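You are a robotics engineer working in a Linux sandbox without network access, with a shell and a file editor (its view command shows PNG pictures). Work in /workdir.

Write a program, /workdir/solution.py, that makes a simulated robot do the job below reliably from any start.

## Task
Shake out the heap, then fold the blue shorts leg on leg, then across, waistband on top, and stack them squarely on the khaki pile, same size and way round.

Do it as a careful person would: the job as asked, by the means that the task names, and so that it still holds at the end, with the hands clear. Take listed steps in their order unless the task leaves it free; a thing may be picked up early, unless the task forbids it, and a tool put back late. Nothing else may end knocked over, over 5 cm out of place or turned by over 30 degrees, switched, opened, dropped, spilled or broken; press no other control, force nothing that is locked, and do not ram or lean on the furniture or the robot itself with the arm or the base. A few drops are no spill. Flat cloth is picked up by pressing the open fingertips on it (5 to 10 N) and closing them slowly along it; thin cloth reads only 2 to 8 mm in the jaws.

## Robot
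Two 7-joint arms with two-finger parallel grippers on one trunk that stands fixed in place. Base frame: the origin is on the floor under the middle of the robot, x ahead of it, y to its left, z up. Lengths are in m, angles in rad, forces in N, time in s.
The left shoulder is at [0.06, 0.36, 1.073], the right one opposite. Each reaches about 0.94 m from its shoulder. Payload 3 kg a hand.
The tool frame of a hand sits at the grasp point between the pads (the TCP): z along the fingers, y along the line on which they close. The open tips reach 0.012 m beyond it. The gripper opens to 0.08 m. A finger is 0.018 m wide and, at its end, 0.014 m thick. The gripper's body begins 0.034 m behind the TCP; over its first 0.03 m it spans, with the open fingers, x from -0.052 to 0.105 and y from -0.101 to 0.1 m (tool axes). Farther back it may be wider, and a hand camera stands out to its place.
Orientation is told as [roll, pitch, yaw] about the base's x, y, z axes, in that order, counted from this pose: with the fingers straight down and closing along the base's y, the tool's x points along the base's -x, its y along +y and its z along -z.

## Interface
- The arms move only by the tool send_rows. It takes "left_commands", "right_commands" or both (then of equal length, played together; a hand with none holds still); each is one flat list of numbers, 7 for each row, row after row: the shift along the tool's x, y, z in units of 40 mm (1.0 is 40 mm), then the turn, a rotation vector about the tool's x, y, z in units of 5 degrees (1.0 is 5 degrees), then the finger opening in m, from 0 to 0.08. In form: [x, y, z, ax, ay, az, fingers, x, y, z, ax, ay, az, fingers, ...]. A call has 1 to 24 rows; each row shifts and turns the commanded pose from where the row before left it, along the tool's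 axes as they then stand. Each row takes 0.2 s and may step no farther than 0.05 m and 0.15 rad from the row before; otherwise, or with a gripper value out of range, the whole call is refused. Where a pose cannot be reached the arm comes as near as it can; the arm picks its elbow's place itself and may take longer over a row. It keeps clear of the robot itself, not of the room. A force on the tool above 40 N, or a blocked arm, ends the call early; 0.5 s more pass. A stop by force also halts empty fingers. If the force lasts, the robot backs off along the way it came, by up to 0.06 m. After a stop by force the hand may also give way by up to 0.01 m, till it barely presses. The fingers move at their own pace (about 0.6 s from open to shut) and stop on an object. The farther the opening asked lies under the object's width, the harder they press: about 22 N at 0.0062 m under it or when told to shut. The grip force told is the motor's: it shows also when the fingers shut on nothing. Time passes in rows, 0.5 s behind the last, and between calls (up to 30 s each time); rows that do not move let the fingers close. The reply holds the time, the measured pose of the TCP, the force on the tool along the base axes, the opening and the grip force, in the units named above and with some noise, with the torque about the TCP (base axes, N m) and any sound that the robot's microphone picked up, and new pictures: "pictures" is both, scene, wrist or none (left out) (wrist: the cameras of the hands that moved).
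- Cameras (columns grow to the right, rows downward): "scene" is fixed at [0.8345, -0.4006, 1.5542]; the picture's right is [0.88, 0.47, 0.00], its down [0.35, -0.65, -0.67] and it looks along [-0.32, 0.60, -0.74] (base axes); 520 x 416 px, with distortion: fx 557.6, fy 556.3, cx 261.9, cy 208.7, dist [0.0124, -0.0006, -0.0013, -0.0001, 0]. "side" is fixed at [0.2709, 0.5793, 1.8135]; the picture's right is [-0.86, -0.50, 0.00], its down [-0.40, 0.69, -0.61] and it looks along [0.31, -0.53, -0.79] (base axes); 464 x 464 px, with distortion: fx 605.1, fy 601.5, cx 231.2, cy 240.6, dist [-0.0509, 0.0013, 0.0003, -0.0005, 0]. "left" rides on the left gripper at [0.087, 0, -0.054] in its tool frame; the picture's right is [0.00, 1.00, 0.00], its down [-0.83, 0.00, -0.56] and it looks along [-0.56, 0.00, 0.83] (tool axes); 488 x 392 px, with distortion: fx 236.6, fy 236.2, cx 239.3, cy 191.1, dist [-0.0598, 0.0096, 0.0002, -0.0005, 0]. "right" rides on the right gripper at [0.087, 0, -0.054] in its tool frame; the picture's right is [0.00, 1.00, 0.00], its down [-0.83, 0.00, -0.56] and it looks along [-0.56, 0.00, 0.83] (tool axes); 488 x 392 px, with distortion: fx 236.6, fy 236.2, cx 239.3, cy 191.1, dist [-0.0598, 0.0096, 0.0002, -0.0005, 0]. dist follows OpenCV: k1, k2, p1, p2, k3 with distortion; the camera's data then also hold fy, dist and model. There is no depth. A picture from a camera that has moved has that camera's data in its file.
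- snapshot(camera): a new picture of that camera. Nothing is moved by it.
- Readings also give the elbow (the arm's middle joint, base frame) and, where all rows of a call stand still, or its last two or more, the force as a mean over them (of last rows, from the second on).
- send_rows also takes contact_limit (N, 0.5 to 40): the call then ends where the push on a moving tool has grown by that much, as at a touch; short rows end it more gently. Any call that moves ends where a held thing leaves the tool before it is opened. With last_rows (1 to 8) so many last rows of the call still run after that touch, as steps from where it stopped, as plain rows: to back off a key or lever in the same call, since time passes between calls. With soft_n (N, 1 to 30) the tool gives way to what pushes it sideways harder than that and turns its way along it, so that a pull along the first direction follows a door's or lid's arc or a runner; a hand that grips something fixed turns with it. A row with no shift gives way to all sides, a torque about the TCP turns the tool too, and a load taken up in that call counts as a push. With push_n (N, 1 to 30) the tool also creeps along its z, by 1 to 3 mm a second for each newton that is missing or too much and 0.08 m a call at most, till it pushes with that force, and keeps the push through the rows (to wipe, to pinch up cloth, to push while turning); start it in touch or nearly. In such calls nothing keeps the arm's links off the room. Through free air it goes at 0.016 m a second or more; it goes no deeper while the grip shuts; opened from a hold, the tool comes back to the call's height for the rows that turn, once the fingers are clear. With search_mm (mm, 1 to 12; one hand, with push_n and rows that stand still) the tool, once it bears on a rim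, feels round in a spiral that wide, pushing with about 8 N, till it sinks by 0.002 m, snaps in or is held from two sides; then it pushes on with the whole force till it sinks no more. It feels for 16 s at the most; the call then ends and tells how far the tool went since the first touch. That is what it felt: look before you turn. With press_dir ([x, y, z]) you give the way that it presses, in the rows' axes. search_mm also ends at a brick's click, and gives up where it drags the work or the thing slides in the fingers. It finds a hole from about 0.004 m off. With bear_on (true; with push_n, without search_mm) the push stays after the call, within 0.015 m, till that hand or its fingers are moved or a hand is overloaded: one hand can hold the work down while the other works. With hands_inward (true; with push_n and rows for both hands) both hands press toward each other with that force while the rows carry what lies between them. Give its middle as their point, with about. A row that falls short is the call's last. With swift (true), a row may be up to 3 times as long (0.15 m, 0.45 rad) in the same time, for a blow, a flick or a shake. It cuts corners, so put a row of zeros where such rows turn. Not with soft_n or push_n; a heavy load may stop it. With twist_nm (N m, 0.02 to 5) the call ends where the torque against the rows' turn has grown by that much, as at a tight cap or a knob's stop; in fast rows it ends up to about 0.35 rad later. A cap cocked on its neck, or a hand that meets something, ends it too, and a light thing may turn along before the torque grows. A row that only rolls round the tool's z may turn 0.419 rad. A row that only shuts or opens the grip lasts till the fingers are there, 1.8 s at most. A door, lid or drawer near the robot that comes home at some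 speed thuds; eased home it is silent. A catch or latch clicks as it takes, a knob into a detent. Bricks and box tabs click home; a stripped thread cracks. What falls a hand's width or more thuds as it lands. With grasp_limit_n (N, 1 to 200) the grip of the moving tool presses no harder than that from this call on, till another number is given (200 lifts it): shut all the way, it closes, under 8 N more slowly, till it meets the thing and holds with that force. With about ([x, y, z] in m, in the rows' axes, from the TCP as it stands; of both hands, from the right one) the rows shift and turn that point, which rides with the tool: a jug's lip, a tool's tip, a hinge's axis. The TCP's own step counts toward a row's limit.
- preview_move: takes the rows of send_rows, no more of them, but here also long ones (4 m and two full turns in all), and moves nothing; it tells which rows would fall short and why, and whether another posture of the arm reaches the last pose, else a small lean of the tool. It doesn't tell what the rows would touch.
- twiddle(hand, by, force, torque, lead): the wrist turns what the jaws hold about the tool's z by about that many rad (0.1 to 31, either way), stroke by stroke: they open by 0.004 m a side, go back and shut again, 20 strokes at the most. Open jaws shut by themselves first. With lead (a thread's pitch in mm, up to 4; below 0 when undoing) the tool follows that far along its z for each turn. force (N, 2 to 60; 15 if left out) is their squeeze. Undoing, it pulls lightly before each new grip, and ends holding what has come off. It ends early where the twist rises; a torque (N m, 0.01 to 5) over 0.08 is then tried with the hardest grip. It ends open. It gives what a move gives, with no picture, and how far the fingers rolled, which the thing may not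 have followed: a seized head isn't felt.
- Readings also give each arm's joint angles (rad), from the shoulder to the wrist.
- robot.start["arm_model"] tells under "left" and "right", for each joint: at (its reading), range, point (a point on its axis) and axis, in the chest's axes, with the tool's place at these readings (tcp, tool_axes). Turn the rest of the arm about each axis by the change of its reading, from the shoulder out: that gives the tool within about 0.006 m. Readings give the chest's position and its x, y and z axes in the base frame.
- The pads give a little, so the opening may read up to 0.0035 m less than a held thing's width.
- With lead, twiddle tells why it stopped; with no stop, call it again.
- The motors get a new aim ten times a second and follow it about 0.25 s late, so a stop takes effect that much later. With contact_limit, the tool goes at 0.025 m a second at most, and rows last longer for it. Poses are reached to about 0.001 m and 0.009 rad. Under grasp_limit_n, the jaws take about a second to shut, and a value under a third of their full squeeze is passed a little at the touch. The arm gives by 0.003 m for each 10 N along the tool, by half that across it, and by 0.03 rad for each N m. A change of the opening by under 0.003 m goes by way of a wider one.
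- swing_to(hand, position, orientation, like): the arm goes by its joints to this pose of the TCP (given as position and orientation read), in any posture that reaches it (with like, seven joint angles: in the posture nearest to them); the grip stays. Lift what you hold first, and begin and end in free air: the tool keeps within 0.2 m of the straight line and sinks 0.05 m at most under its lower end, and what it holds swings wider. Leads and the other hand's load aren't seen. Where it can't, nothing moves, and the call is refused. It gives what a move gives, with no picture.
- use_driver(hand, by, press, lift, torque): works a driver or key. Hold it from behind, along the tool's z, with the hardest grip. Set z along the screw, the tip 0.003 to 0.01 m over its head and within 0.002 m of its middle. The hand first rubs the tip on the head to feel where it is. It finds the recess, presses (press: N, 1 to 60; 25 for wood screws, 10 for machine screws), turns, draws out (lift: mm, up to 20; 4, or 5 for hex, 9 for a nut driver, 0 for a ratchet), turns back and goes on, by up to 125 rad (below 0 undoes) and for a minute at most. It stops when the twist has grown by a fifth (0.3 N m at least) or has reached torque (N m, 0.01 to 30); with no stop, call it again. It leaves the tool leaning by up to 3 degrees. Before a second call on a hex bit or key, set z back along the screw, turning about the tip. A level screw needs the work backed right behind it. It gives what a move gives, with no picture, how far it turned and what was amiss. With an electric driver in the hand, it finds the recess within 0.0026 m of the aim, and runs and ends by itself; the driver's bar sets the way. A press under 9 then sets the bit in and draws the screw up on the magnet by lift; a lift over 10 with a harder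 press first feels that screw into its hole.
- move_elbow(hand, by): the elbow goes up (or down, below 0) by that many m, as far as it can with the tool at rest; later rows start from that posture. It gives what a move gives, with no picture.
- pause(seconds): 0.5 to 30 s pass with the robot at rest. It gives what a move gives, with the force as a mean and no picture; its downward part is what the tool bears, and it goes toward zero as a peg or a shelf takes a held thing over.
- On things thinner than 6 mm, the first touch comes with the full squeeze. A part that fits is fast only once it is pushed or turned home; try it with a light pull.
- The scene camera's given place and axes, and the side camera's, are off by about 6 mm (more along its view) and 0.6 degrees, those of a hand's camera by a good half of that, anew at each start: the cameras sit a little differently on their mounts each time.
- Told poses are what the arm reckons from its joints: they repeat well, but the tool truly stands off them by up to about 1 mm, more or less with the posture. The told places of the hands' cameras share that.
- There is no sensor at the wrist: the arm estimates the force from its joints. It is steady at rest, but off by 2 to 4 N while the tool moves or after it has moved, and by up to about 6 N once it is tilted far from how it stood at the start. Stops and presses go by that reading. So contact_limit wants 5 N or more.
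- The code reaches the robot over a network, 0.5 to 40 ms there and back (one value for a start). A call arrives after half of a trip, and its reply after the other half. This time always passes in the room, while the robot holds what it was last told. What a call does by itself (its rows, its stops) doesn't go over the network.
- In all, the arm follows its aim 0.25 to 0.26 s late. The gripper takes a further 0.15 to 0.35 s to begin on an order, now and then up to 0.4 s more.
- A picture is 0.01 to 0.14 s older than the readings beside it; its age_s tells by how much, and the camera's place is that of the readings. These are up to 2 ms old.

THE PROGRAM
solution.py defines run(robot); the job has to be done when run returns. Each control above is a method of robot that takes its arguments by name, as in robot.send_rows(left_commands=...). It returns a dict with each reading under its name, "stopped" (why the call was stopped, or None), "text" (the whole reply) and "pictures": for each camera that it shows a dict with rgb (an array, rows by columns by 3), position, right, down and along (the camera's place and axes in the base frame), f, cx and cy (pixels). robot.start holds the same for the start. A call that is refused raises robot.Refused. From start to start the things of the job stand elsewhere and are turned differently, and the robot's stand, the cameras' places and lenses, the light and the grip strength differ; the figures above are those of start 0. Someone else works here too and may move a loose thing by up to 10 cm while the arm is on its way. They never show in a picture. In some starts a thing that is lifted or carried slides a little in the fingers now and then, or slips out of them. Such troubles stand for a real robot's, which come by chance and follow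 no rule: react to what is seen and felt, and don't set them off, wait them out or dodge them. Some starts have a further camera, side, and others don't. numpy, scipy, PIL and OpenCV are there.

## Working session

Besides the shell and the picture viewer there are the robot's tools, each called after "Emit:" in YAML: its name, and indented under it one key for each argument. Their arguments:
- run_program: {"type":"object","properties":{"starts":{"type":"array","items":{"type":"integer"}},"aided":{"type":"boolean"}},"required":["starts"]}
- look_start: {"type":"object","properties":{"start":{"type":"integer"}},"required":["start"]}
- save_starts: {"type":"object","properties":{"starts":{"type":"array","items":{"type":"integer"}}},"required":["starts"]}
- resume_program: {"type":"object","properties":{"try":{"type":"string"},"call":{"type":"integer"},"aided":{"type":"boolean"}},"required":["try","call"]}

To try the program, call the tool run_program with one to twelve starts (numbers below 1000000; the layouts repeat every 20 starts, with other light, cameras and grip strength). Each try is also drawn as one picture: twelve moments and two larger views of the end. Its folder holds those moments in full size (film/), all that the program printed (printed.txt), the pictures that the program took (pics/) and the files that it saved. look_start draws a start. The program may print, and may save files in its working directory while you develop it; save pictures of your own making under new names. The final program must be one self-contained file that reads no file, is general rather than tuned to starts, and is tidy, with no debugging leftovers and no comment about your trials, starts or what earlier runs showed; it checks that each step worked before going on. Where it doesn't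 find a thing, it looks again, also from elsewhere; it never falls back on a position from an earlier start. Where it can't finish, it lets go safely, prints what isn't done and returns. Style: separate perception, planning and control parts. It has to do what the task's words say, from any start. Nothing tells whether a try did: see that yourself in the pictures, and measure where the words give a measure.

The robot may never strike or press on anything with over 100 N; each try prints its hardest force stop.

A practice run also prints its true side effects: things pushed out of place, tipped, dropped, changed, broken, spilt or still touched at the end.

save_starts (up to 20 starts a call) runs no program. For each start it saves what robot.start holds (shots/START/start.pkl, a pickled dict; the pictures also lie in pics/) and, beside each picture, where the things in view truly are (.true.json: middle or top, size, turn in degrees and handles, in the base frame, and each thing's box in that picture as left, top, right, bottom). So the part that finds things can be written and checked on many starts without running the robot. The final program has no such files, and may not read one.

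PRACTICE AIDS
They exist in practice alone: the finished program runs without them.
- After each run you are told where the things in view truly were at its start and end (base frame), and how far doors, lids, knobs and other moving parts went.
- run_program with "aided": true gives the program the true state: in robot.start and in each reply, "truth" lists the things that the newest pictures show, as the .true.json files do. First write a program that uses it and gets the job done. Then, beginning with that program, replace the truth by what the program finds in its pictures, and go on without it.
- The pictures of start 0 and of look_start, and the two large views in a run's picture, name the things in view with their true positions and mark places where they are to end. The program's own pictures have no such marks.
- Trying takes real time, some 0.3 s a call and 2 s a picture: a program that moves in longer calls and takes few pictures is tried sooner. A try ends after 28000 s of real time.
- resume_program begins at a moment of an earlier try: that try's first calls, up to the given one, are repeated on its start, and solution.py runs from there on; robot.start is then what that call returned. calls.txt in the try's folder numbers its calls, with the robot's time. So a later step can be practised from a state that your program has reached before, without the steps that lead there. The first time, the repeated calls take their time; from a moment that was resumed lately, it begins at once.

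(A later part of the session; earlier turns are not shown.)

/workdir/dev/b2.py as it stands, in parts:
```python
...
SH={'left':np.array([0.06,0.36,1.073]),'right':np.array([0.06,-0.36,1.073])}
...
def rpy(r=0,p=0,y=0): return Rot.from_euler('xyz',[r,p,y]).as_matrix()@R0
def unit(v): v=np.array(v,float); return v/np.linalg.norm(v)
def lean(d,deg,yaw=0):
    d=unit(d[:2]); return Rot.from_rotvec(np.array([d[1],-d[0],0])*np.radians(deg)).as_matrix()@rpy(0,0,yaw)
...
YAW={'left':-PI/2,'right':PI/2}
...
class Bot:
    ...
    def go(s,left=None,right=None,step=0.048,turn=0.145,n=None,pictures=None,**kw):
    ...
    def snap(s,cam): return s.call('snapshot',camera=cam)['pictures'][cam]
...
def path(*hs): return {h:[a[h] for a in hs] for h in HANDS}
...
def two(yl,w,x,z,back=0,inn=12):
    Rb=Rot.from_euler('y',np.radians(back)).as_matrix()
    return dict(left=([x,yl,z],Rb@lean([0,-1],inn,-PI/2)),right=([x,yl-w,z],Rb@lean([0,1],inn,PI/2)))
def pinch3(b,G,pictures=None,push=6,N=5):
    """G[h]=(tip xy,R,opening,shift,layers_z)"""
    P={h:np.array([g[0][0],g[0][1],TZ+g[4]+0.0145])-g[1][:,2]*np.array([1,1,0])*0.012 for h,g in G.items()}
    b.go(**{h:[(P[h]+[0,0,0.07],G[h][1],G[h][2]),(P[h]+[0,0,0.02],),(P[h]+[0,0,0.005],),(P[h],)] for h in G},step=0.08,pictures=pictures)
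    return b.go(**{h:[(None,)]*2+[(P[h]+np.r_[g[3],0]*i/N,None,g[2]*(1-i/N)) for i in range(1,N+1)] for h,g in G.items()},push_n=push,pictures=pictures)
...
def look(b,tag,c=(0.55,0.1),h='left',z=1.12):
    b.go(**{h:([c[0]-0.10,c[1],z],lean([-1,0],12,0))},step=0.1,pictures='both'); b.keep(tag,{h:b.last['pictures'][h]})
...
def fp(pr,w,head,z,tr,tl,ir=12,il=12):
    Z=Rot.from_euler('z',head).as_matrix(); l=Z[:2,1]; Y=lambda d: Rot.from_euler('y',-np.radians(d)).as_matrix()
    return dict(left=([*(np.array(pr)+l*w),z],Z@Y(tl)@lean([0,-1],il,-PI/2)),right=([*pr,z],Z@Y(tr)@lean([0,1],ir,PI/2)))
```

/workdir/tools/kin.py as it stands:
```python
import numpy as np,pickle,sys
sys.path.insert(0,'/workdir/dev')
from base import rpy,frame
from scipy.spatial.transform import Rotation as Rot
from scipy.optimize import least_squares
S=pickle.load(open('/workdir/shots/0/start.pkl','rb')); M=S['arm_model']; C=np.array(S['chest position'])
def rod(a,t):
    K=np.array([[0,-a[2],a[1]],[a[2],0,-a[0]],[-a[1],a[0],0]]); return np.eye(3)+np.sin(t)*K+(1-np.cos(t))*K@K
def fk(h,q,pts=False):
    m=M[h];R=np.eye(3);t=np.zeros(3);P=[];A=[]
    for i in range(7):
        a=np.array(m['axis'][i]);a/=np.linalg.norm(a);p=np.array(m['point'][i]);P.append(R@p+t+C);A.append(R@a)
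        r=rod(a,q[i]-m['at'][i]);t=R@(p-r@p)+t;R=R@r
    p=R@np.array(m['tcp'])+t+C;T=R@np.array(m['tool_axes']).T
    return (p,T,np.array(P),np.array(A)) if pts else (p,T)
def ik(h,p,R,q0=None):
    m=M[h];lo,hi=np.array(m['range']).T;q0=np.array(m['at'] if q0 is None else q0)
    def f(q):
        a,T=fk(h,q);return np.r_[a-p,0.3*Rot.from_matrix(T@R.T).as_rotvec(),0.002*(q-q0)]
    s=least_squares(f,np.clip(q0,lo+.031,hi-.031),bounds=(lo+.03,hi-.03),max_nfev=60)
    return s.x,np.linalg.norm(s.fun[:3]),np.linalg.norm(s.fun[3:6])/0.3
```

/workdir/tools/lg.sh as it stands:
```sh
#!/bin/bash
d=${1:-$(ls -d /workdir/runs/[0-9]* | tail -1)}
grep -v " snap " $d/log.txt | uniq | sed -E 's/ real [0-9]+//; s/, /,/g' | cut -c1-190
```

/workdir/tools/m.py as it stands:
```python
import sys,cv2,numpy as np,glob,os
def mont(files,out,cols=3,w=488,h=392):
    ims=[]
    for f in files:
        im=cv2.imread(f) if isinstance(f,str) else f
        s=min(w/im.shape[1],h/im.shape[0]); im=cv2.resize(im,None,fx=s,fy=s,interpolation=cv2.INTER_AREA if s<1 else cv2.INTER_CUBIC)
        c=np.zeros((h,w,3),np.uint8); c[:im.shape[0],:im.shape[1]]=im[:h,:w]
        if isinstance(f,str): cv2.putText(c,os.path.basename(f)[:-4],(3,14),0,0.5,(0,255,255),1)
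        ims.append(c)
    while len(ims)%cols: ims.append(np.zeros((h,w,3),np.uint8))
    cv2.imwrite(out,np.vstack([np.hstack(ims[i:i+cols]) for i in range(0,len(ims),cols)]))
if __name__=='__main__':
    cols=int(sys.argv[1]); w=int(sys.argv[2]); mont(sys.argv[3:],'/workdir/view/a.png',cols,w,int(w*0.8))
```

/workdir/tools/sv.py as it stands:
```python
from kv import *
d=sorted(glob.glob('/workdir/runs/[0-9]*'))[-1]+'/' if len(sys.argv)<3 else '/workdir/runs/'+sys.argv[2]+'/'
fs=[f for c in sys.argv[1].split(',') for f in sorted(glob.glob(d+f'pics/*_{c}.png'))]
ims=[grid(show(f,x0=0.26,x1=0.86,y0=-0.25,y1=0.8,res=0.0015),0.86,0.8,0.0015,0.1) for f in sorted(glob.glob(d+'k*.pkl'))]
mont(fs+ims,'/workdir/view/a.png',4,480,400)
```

View /workdir/view/a.png

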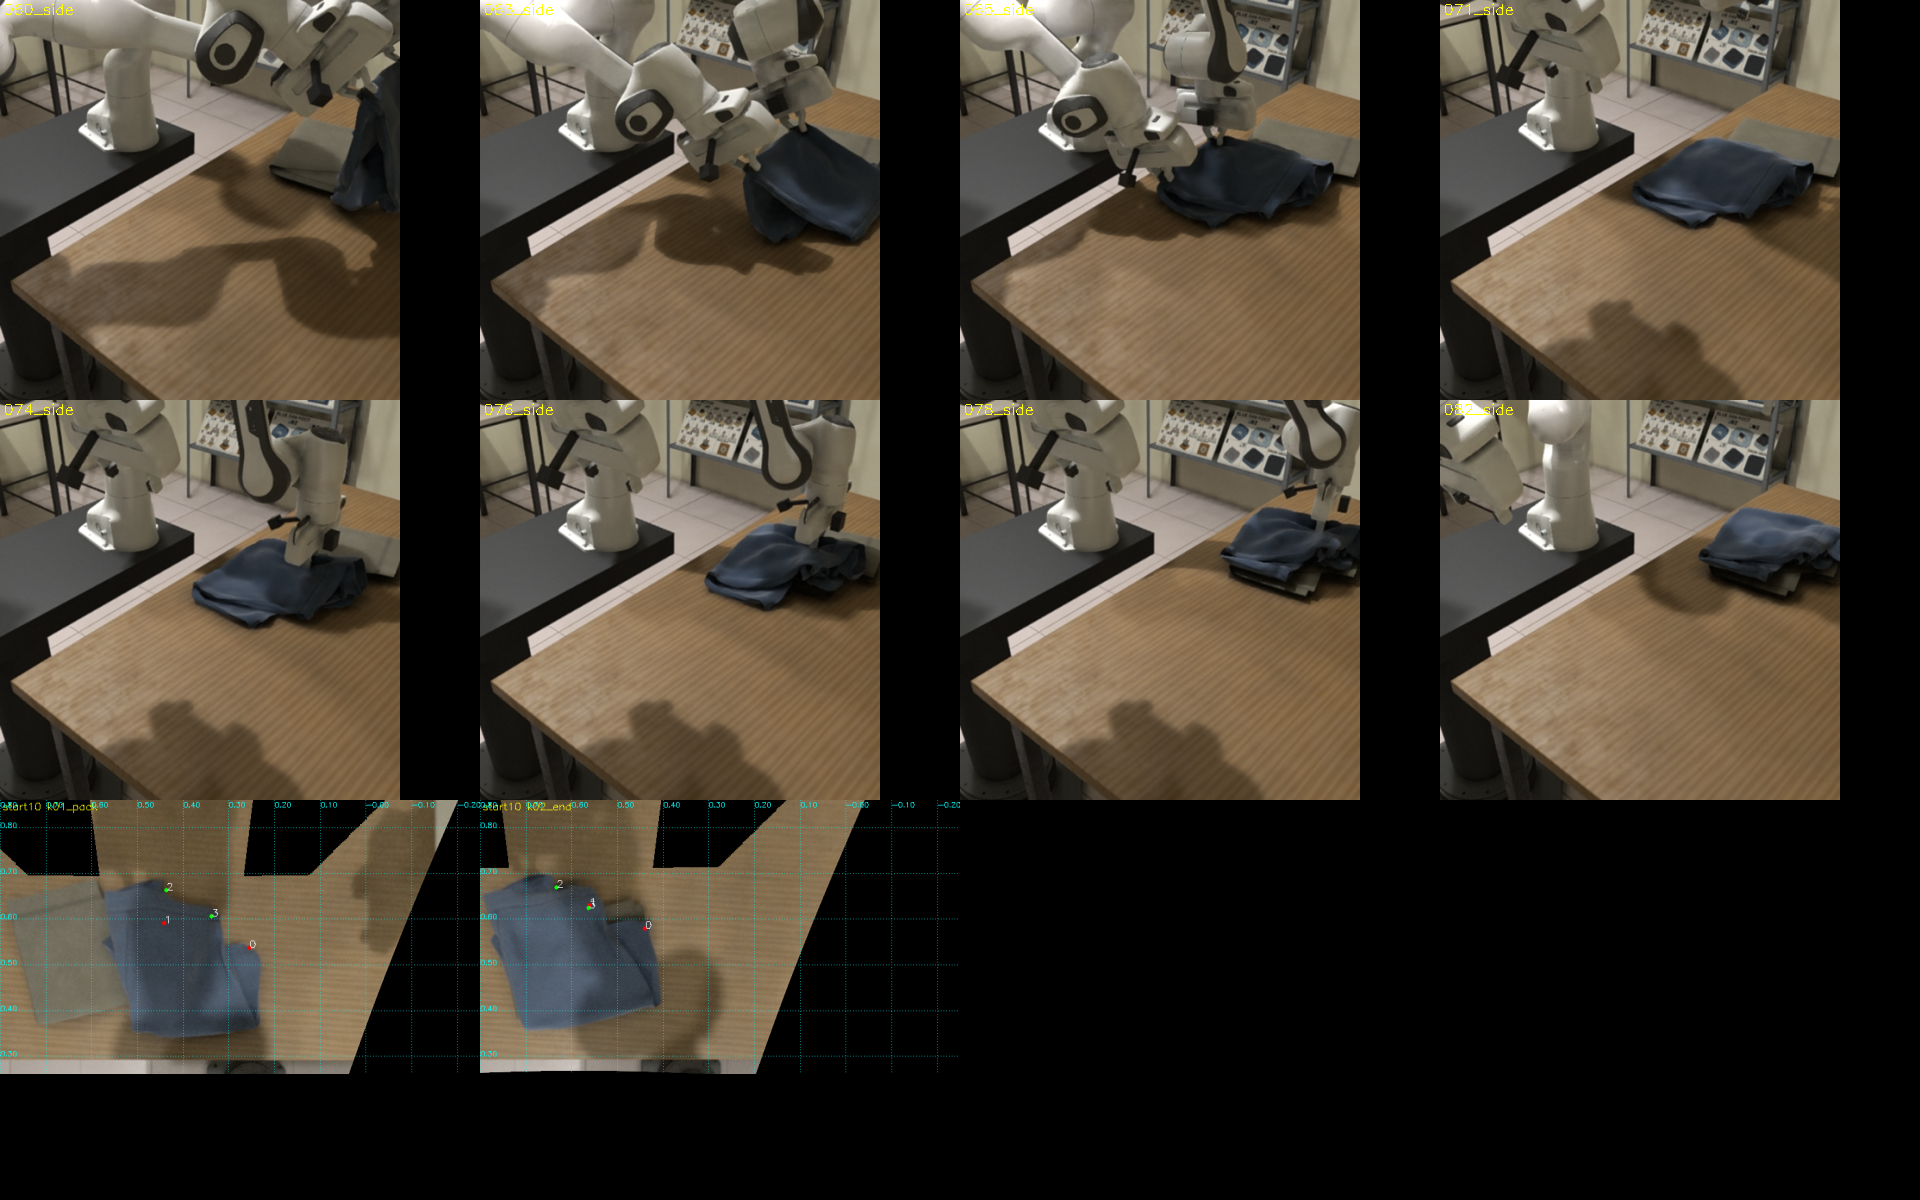

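```bash
cd /workdir; grep -v "T \[" runs/011_start10/log.txt | grep send | sed -E 's/ real [0-9]+//; s/, /,/g' | cut -c1-170 | head -8
cat >> dev/b2.py <<'E'
def fq(pl,w,head,z,tl=0,tr=0,il=18,ir=3,zr=None):
    """left hand at pl, both cameras to the right"""
    Z=Rot.from_euler('z',head).as_matrix(); l=Z[:2,1]; Y=lambda d: Rot.from_euler('y',-np.radians(d)).as_matrix()
    pl=np.array(pl,float); pr=pl-l*w
    o=lambda h,p,t: Rot.from_rotvec(np.cross([0,0,-1],np.r_[unit(p-SH[h][:2]),0])*np.radians(t)).as_matrix()
    return dict(left=([*pl,z],o('left',pl,tl)@Z@lean([0,-1],il,PI/2)),right=([*pr,z if zr is None else zr],o('right',pr,tr)@Z@lean([0,1],ir,PI/2)))
def tractrix(P,th,L):
    out=[th]
    for p,q in zip(P[:-1],P[1:]):
        for i in range(5):
            d=(q-p)/5; th+=(d@[-np.sin(th),np.cos(th)])/L
        out.append(th)
    return np.array(out)
def tow_path(S,E,th0,th1,L=0.235,n=20):
    t=np.linspace(0,1,n+1)[:,None]; nrm=unit([-(E-S)[1],(E-S)[0]]); best=None
    for k in np.linspace(-0.5,0.5,201):
        V=(S+E)/2+nrm*k; P=(1-t)**2*S+2*t*(1-t)*V+t*t*E; th=tractrix(P,th0,L)
        if best is None or abs(th[-1]-th1)<best[0]: best=(abs(th[-1]-th1),P,th)
    return best[1:]
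E
cat > /tmp/t.py <<'E'
import sys,os
os.chdir('/tmp'); sys.path[:0]=['/workdir/dev','/workdir/tools']
from b2 import *
import kin
h=np.radians(-28); a=np.array([np.cos(h),np.sin(h)]); Le=np.array([0.60,0.33]); w=0.2
q={'left':None,'right':None}
for name,P in [('pinch',fq([0.535,0.125],w,0,0.77)),('up',fq([0.56,0.13],w,0,1.05,5,5)),('out',fq(Le+a*0.28,w,h,1.05,45,40)),('touch',fq(Le+a*0.26,w,h,1.0,40,35)),('mid',fq(Le+a*0.12,w,h,0.87,20,15)),('end',fq(Le,w,h,0.81,0,0))]:
    for hh in HANDS:
        q[hh],e1,e2=kin.ik(hh,np.array(P[hh][0]),P[hh][1],q[hh]); J=kin.fk(hh,q[hh],True)[2]
        print(name,hh,np.round(P[hh][0],3),round(e1,4),round(e2,3),np.round(q[hh],2),'wrist',np.round(J[5],2),np.round(J[6],2))
off=np.radians(130); ps=np.radians(15); A=np.array([np.cos(ps),np.sin(ps)]); Lf=np.array([-A[1],A[0]])
E=np.array([0.54,0.583])-0.125*A+0.122*Lf
P,th=tow_path(Le,E,h+off,ps+off); print(np.c_[P,np.degrees(th-off)].round(3))
E
python /tmp/t.py
```

```text
#1 send 6r t 112.2 L[0.5002,0.1702,0.9991] g0.08 F[-0.9,0.6,0.5] R[0.5008,-0.0915,0.9992] g0.08 F[0.7,-0.3,2.0]
#2 send 6r t 115.8 L[0.5288,0.126,0.7682] g0.06 F[-0.7,-1.7,3.0] R[0.5311,-0.0618,0.7683] g0.06 F[2.4,-0.7,2.1]
#3 send 7r t 122.3 L[0.533,0.1261,0.7675] g0.0092 F[-3.3,-0.4,7.8] R[0.5287,-0.0619,0.7689] g0.0083 F[1.7,0.6,9.5]
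#5 send 3r t 124.2 L[0.5312,0.1256,0.8679] g0.0064 F[0.7,-0.3,-1.3] R[0.5293,-0.0628,0.8684] g0.0062 F[0.6,1.7,-1.2]
#7 send 7r t 127.8 L[0.6421,0.2803,1.0577] g0.0062 F[-0.1,0.1,-0.4] R[0.6401,0.0935,1.0568] g0.0062 F[0.5,-0.3,0.3]
#9 send 7r t 130.5 L[0.5217,0.2805,0.8883] g0.0062 F[-0.2,1.1,1.1] R[0.5192,0.0924,0.8883] g0.0062 F[2.5,0.0,1.7]
#11 send 5r t 132.4 L[0.4063,0.2806,0.7831] g0.0062 F[0.4,0.5,1.7] R[0.4034,0.0916,0.7839] g0.0062 F[1.9,-2.4,0.7]
#13 send 5r t 136.1 L[0.3665,0.2809,0.8837] g0.08 F[0.2,1.5,-0.8] R[0.3639,0.0927,0.8841] g0.08 F[2.0,-0.6,1.0]
pinch left [0.535 0.125 0.77 ] 0.0 0.0 [0.34 0.52 0.13 2.27 0.8  0.3  1.25] wrist [0.45 0.16 0.98] [0.54 0.16 0.87]
pinch right [ 0.535 -0.075  0.77 ] 0.0 0.0 [ 0.12  0.6   0.37  2.17 -0.41  0.4  -0.77] wrist [ 0.47 -0.15  0.97] [ 0.53 -0.08  0.87]
up left [0.56 0.13 1.05] 0.0 0.0 [ 0.27 -0.05  0.1   2.25  0.43  0.79  1.64] wrist [0.46 0.21 1.23] [0.55 0.16 1.14]
up right [ 0.56 -0.07  1.05] 0.0 0.0 [ 0.1   0.06  0.42  2.09  0.03  0.89 -1.07] wrist [ 0.47 -0.13  1.25] [ 0.55 -0.08  1.15]
out left [0.847 0.199 1.05 ] 0.0 0.0 [-0.06  0.59  0.31  1.55  0.45  0.39  0.73] wrist [0.66 0.26 1.16] [0.79 0.24 1.12]
out right [0.753 0.022 1.05 ] 0.0 0.0 [ 0.42  0.53  0.09  1.69 -0.02  0.19 -0.59] wrist [ 0.58 -0.08  1.14] [ 0.7  -0.01  1.12]
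touch left [0.83  0.208 1.   ] 0.0 0.0 [-0.07  0.61  0.3   1.62  0.45  0.4   0.74] wrist [0.65 0.26 1.13] [0.78 0.25 1.08]
touch right [0.736 0.031 1.   ] 0.0 0.0 [ 0.45  0.57  0.09  1.71 -0.03  0.21 -0.56] wrist [ 0.57 -0.07  1.11] [ 0.68 -0.    1.08]
mid left [0.706 0.274 0.87 ] 0.0 0.0 [-0.11  0.52  0.23  1.97  0.43  0.48  0.74] wrist [0.58 0.31 1.06] [0.69 0.31 0.96]
mid right [0.612 0.097 0.87 ] 0.0 0.0 [ 0.62  0.65  0.07  1.78 -0.04  0.41 -0.38] wrist [ 0.5  -0.    1.04] [0.59 0.08 0.97]
end left [0.6  0.33 0.81] 0.0 0.0 [-0.13  0.49  0.13  2.12  0.33  0.71  0.8 ] wrist [0.55 0.36 1.03] [0.61 0.36 0.91]
end right [0.506 0.153 0.81 ] 0.0 0.0 [ 0.79  0.73  0.07  1.71 -0.06  0.65 -0.2 ] wrist [0.45 0.08 1.01] [0.5  0.15 0.91]
[[  0.6     0.33  -28.   ]
 [  0.622   0.368 -34.846]
 [  0.641   0.403 -39.91 ]
 [  0.657   0.436 -43.477]
 [  0.669   0.467 -45.798]
 [  0.677   0.496 -47.079]
 [  0.682   0.523 -47.47 ]
 [  0.684   0.548 -47.081]
 [  0.682   0.57  -45.983]
 [  0.676   0.59  -44.219]
 [  0.668   0.608 -41.809]
 [  0.655   0.624 -38.76 ]
 [  0.639   0.638 -35.065]
 [  0.62    0.649 -30.719]
 [  0.597   0.658 -25.72 ]
 [  0.571   0.666 -20.084]
 [  0.541   0.671 -13.85 ]
 [  0.508   0.673  -7.094]
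 [  0.471   0.674   0.066]
 [  0.431   0.672   7.472]
 [  0.388   0.668  14.935]]
```

```bash
cd /workdir; cat > solution.py <<'E'
import sys,os
sys.path.insert(0,'/workdir/dev')
from b2 import *
def run(robot):
    b=Bot(robot)
    b.go(**two(0.17,0.28,0.5,1.0),step=0.1)
    H=fp([0,0],0,0,0,0,0,4,13)
    pinch3(b,{'left':([0.535,0.122],H['left'][1],0.076,[0.003,0],0.004),'right':([0.535,-0.075],H['right'][1],0.076,[-0.003,0],0.004)},push=9,N=6)
    w=b.cmd['left'][0][1]-b.cmd['right'][0][1]
    hd=np.radians(8); a=np.array([np.cos(hd),np.sin(hd)]); E=np.array([0.41,0.255])
    F=lambda d,z,tr,tl: fp(E+a*d,w,hd,z,tr,tl,15,8)
    b.go(**path(fp([0.535,-0.075],w,0,0.87,0,0,6,13),fp([0.56,-0.05],w,0,1.04,10,10)),step=0.05); b.snap('side')
    b.go(**path(F(0.24,1.08,45,35),F(0.29,1.05,55,45)),step=0.05); b.snap('side')
    b.go(**path(F(0.29,1.01,55,45),F(0.22,0.93,50,45),F(0.13,0.87,40,35)),step=0.04); b.snap('side')
    b.go(**path(F(0.04,0.815,28,20),F(0,0.805,25,15)),step=0.04); b.snap('side')
    P={h:b.cmd[h][0] for h in HANDS}
    b.go(**{h:[(None,None,0.05),(P[h]+[-0.015,0,0.005],),(P[h]+[-0.025,0,0.08],lean([0,1 if h=='right' else -1],10,YAW[h]),0.08)] for h in HANDS})
    b.go(right=([0.42,0.05,1.1],lean([0,1],20,PI/2)),step=0.1); b.go(left=([0.44,0.48,1.0],rpy(0,0,-1.0)),step=0.1)
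    look(b,'pack',(0.56,0.42)); b.snap('side')
E
```

```text
(no output)
```

Emit:
resume_program:
  try: "010_start10"
  call: 36
  aided: true

```text
start 10: the program ran to its end; ended at 142 s after 16 calls; force stops 0; side effects: none; picture: runs/016_start10/film.png
truly, at the start (base frame, m): blue work shorts middle [0.553, 0.125, 0.781], its own corners (two of the hem, then the upper outer ends) [[0.506, 0.145, 0.752], [0.521, 0.015, 0.751], [0.637, 0.006, 0.755], [0.652, 0.162, 0.752]], the middle of its top edge [0.58, 0.049, 0.752], 19% lying open
truly, at the end (base frame, m): blue work shorts middle [0.489, 0.366, 0.77], its own corners (two of the hem, then the upper outer ends) [[0.543, 0.255, 0.751], [0.59, 0.217, 0.756], [0.634, 0.312, 0.767], [0.622, 0.338, 0.767]], the middle of its top edge [0.633, 0.493, 0.793], 29% lying open; folded khaki shorts middle [0.54, 0.583, 0.774], turned -75.0 degrees; folded khaki shorts middle [0.532, 0.59, 0.758], turned -78.0 degrees
```

```bash
cd /workdir; python tools/sv.py side,left; bash tools/lg.sh | tail -50
```

```text
   T [[0.361,-0.099,0.774],[0.326,-0.15,0.758],[0.778,-0.048,0.768],[0.773,-0.005,0.763]] neck [0.805,0.138,0.752] open 0.5 top 0.782 c [0.567,0.023,0.757]
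#1 send 6r t 112.0 L[0.5008,0.1705,0.9995] g0.08 F[-1.0,0.3,0.4] R[0.5004,-0.1103,0.9993] g0.08 F[0.4,0.5,1.1]
   T [[0.361,-0.099,0.774],[0.326,-0.15,0.758],[0.778,-0.048,0.768],[0.773,-0.005,0.763]] neck [0.805,0.138,0.752] open 0.5 top 0.782 c [0.567,0.023,0.757]
#2 send 6r t 115.4 L[0.5349,0.1258,0.7686] g0.0759 F[-1.0,0.4,2.4] R[0.5356,-0.0764,0.7677] g0.0759 F[0.3,0.1,6.5]
   T [[0.361,-0.099,0.774],[0.326,-0.15,0.759],[0.778,-0.048,0.768],[0.772,-0.005,0.763]] neck [0.805,0.138,0.752] open 0.5 top 0.782 c [0.567,0.023,0.756]
#3 send 8r t 125.3 L[0.5381,0.125,0.7679] g0.0076 F[0.9,0.1,9.4] R[0.5332,-0.0763,0.7672] g0.0069 F[-0.4,0.1,8.7]
   T [[0.388,-0.093,0.774],[0.348,-0.147,0.76],[0.759,-0.05,0.769],[0.753,-0.012,0.765]] neck [0.787,0.137,0.756] open 0.44 top 0.791 c [0.566,0.024,0.758]
#4 send 7r t 128.0 L[0.5622,0.1509,1.0372] g0.0071 F[-1.7,0.4,0.1] R[0.5599,-0.0492,1.0377] g0.0069 F[0.0,-0.9,-1.0]
   T [[0.527,-0.062,0.869],[0.552,-0.102,0.829],[0.568,-0.018,0.796],[0.57,0.008,0.804]] neck [0.59,0.155,0.779] open 0.08 top 1.055 c [0.559,0.052,0.928]
    off left [ 0.0022  0.0004 -0.0028] 0.013
   T [[0.527,-0.062,0.869],[0.552,-0.102,0.829],[0.568,-0.018,0.796],[0.57,0.008,0.804]] neck [0.59,0.155,0.779] open 0.08 top 1.055 c [0.559,0.052,0.928]
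#6 send 10r t 131.3 L[0.6722,0.4935,1.0477] g0.0071 F[-1.3,0.0,-1.8] R[0.6958,0.2962,1.0465] g0.0069 F[1.7,-1.5,1.5]
   T [[0.693,0.279,0.876],[0.734,0.248,0.843],[0.765,0.343,0.82],[0.757,0.361,0.83]] neck [0.738,0.514,0.802] open 0.11 top 1.061 c [0.706,0.401,0.943]
    off left [ 0.0029 -0.0004 -0.0023] 0.012
    off right [-0.0014  0.0008 -0.0035] 0.01
   T [[0.693,0.279,0.876],[0.734,0.248,0.843],[0.765,0.343,0.82],[0.757,0.361,0.83]] neck [0.738,0.514,0.802] open 0.11 top 1.061 c [0.706,0.401,0.943]
#8 send 8r t 134.6 L[0.5127,0.4727,0.8692] g0.0069 F[0.1,0.5,0.5] R[0.5377,0.2726,0.8672] g0.0067 F[-0.1,-0.5,0.9]
   T [[0.613,0.275,0.751],[0.664,0.236,0.755],[0.731,0.333,0.766],[0.721,0.358,0.768]] neck [0.728,0.515,0.753] open 0.24 top 0.882 c [0.597,0.385,0.799]
    off right [-0.001  -0.0005 -0.0028] 0.011
   T [[0.613,0.275,0.751],[0.664,0.236,0.755],[0.731,0.333,0.766],[0.721,0.358,0.768]] neck [0.728,0.515,0.753] open 0.24 top 0.882 c [0.597,0.385,0.799]
#10 send 5r t 136.2 L[0.3829,0.4545,0.8057] g0.0069 F[1.4,1.4,0.6] R[0.4081,0.2538,0.8026] g0.0067 F[2.8,1.1,1.1]
   T [[0.543,0.255,0.751],[0.59,0.217,0.755],[0.634,0.312,0.767],[0.622,0.338,0.767]] neck [0.632,0.492,0.794] open 0.27 top 0.821 c [0.49,0.365,0.776]
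    off right [-0.0019 -0.0012 -0.0024] 0.009
   T [[0.543,0.255,0.751],[0.59,0.217,0.755],[0.634,0.312,0.767],[0.622,0.338,0.767]] neck [0.632,0.492,0.794] open 0.27 top 0.821 c [0.49,0.365,0.776]
#12 send 6r t 138.9 L[0.3585,0.454,0.8851] g0.0798 F[0.1,1.5,-1.1] R[0.384,0.2538,0.8821] g0.08 F[0.6,-0.4,0.0]
   T [[0.543,0.255,0.751],[0.59,0.217,0.756],[0.634,0.312,0.767],[0.622,0.338,0.767]] neck [0.633,0.493,0.793] open 0.29 top 0.812 c [0.489,0.366,0.77]
    off right [-0.001  -0.0012 -0.0029] 0.008
#13 send 3r t 140.0 L[0.3589,0.4549,0.8842] g0.0798 F[-0.2,1.2,-1.3] R[0.4201,0.0512,1.0976] g0.08 F[0.6,0.0,0.6]
   T [[0.543,0.255,0.751],[0.59,0.217,0.756],[0.634,0.312,0.767],[0.622,0.338,0.767]] neck [0.633,0.493,0.793] open 0.29 top 0.812 c [0.489,0.366,0.77]
#14 send 2r t 140.9 L[0.4427,0.4807,0.9999] g0.0798 F[-0.5,0.1,-1.0] R[0.4206,0.05,1.0981] g0.08 F[0.8,0.7,1.6]
   T [[0.543,0.255,0.751],[0.59,0.217,0.756],[0.634,0.312,0.767],[0.622,0.338,0.767]] neck [0.633,0.493,0.793] open 0.29 top 0.812 c [0.489,0.366,0.77]
#15 send 4r t 142.3 L[0.4638,0.42,1.1189] g0.0798 F[-1.0,0.5,-1.4] R[0.4211,0.0498,1.0982] g0.08 F[2.0,1.2,1.0]
   T [[0.543,0.255,0.751],[0.59,0.217,0.756],[0.634,0.312,0.767],[0.622,0.338,0.767]] neck [0.633,0.493,0.793] open 0.29 top 0.812 c [0.489,0.366,0.77]
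    off left [ 0.0038  0.     -0.0011] 0.012
KEEP 1 pack
   T [[0.543,0.255,0.751],[0.59,0.217,0.756],[0.634,0.312,0.767],[0.622,0.338,0.767]] neck [0.633,0.493,0.793] open 0.29 top 0.812 c [0.489,0.366,0.77]
```

View /workdir/view/a.png

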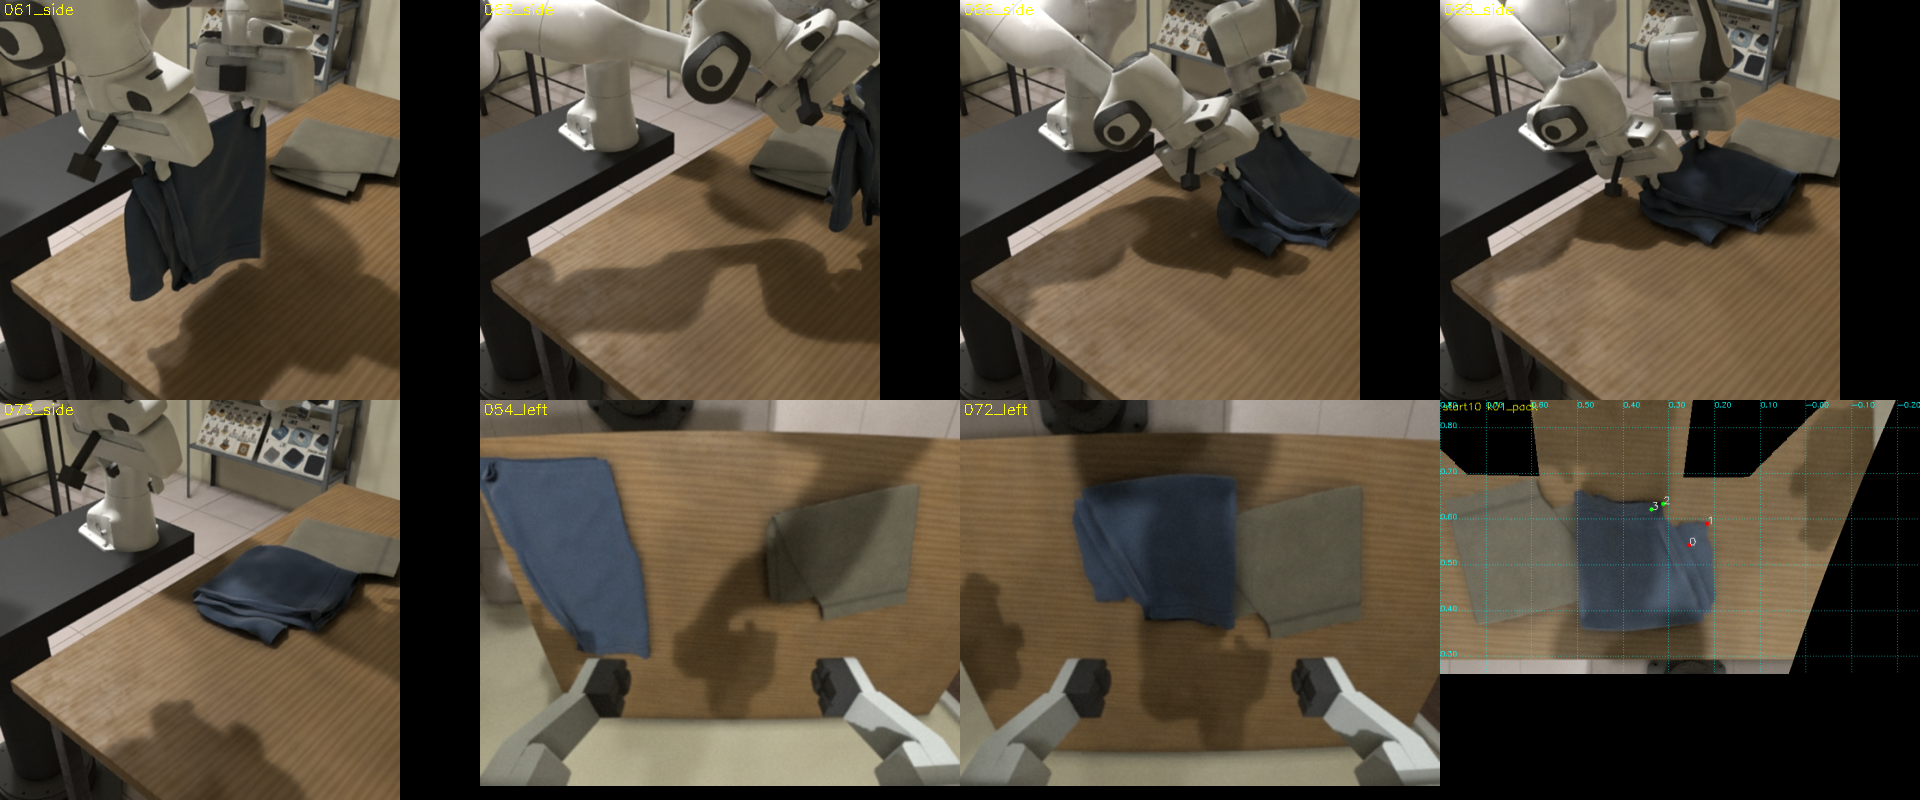

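```bash
cd /workdir; for d in runs/005_*; do echo $d $(ls $d/k*.pkl | xargs -n1 basename | tr '\n' ' '); cat $d/printed.txt; grep -c "left the tool" $d/log.txt; done; python tools/kv.py 5 384 '005_*/k*laid.pkl' '005_*/k*flat.pkl'
```

```text
runs/005_start0 k01_heap.pkl k02_tip1.pkl k03_tip2.pkl k04_hold.pkl k05_laid.pkl k06_hold.pkl k07_laid.pkl k08_hold.pkl k09_flat.pkl
pos held [3, 1] 0.611 0.6
pos held [3, 0] 0.428 0.78
0.386 0.78
0
runs/005_start1 k01_heap.pkl k02_tip1.pkl k03_tip2.pkl k04_hold.pkl k05_laid.pkl k06_hold.pkl k07_flat.pkl
pos held [0, 1] 0.675 0.67
0.341 0.92
0
runs/005_start10 k01_heap.pkl k02_tip1.pkl k03_tip2.pkl k04_hold.pkl k05_laid.pkl k06_hold.pkl k07_flat.pkl
push held [0, 1] 0.672 0.68
0.34 0.93
0
runs/005_start11 k01_heap.pkl k02_tip1.pkl k03_tip2.pkl k04_hold.pkl k05_laid.pkl k06_hold.pkl k07_laid.pkl k08_hold.pkl k09_flat.pkl
pos held [3, 1] 0.605 0.59
pos held [3, 0] 0.451 0.79
0.383 0.79
0
runs/005_start13 k01_heap.pkl k02_tip1.pkl k03_tip2.pkl k04_hold.pkl k05_laid.pkl k06_hold.pkl k07_laid.pkl k08_hold.pkl k09_flat.pkl
push held [3, 1] 0.608 0.57
push held [3, 0] 0.424 0.7
0.273 0.45
0
runs/005_start15 k01_heap.pkl k02_tip1.pkl k03_tip2.pkl k04_hold.pkl k05_laid.pkl k06_hold.pkl k07_laid.pkl k08_hold.pkl k09_flat.pkl
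push held [3, 1] 0.626 0.32
push held [3, 3] 0.469 0.36
0.322 0.83
1
runs/005_start2 k01_heap.pkl k02_tip1.pkl k03_tip2.pkl k04_hold.pkl k05_laid.pkl k06_hold.pkl k07_flat.pkl
pos held [0, 1] 0.605 0.34
0.389 0.27
2
runs/005_start3 k01_heap.pkl k02_tip1.pkl k03_tip2.pkl k04_hold.pkl k05_laid.pkl k06_hold.pkl k07_flat.pkl
pos held [0, 1] 0.559 0.54
0.349 0.93
0
runs/005_start6 k01_heap.pkl k02_tip1.pkl k03_tip2.pkl k04_hold.pkl k05_laid.pkl
push held [2, 3] 0.703 0.21
solution.py:31: RuntimeWarning: Mean of empty slice.
  u=unit(C[i]-X[np.linalg.norm(X-C[i],axis=1)<0.06].mean(0)) if (np.linalg.norm(X-C[i],axis=1)<0.06).any() else unit(C[i]-X.mean(0))
numpy/_core/_methods.py:136: RuntimeWarning: invalid value encountered in divide
  ret = um.true_divide(
Traceback (most recent call last):
  File "solution.py", line 34, in run
    log(G); pinch(b,G,opening=0.05,mode=mode,pictures='wrist')
            ~~~~~^^^^^^^^^^^^^^^^^^^^^^^^^^^^^^^^^^^^^^^^^^^^^
  File "/workdir/dev/b2.py", line 100, in pinch
    b.go(**{h:[(P[h]+[0,0,0.07],R[h],opening),(P[h]+[0,0,0.02],),(P[h]+[0,0,0.005],),(P[h],)] for h in G},step=0.08)
    ~~~~^^^^^^^^^^^^^^^^^^^^^^^^^^^^^^^^^^^^^^^^^^^^^^^^^^^^^^^^^^^^^^^^^^^^^^^^^^^^^^^^^^^^^^^^^^^^^^^^^^^^^^^^^^^^
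  File "/workdir/dev/b2.py", line 38, in go
    N[i]=max(N[i],int(np.ceil(np.linalg.norm(q-p)/step)),int(np.ceil(Rot.from_matrix(R.T@Q).magnitude()/turn)));p,R=q,Q
                  ~~~^^^^^^^^^^^^^^^^^^^^^^^^^^^^^^^^^^^
ValueError: cannot convert float NaN to integer
1
runs/005_start8 k01_heap.pkl k02_tip1.pkl k03_tip2.pkl k04_hold.pkl k05_laid.pkl
pos held [0, 0] 0.706 0.26
solution.py:31: RuntimeWarning: Mean of empty slice.
  u=unit(C[i]-X[np.linalg.norm(X-C[i],axis=1)<0.06].mean(0)) if (np.linalg.norm(X-C[i],axis=1)<0.06).any() else unit(C[i]-X.mean(0))
numpy/_core/_methods.py:136: RuntimeWarning: invalid value encountered in divide
  ret = um.true_divide(
Traceback (most recent call last):
  File "solution.py", line 34, in run
    log(G); pinch(b,G,opening=0.05,mode=mode,pictures='wrist')
            ~~~~~^^^^^^^^^^^^^^^^^^^^^^^^^^^^^^^^^^^^^^^^^^^^^
  File "/workdir/dev/b2.py", line 100, in pinch
    b.go(**{h:[(P[h]+[0,0,0.07],R[h],opening),(P[h]+[0,0,0.02],),(P[h]+[0,0,0.005],),(P[h],)] for h in G},step=0.08)
    ~~~~^^^^^^^^^^^^^^^^^^^^^^^^^^^^^^^^^^^^^^^^^^^^^^^^^^^^^^^^^^^^^^^^^^^^^^^^^^^^^^^^^^^^^^^^^^^^^^^^^^^^^^^^^^^^
  File "/workdir/dev/b2.py", line 38, in go
    N[i]=max(N[i],int(np.ceil(np.linalg.norm(q-p)/step)),int(np.ceil(Rot.from_matrix(R.T@Q).magnitude()/turn)));p,R=q,Q
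                  ~~~^^^^^^^^^^^^^^^^^^^^^^^^^^^^^^^^^^^
ValueError: cannot convert float NaN to integer
1
```

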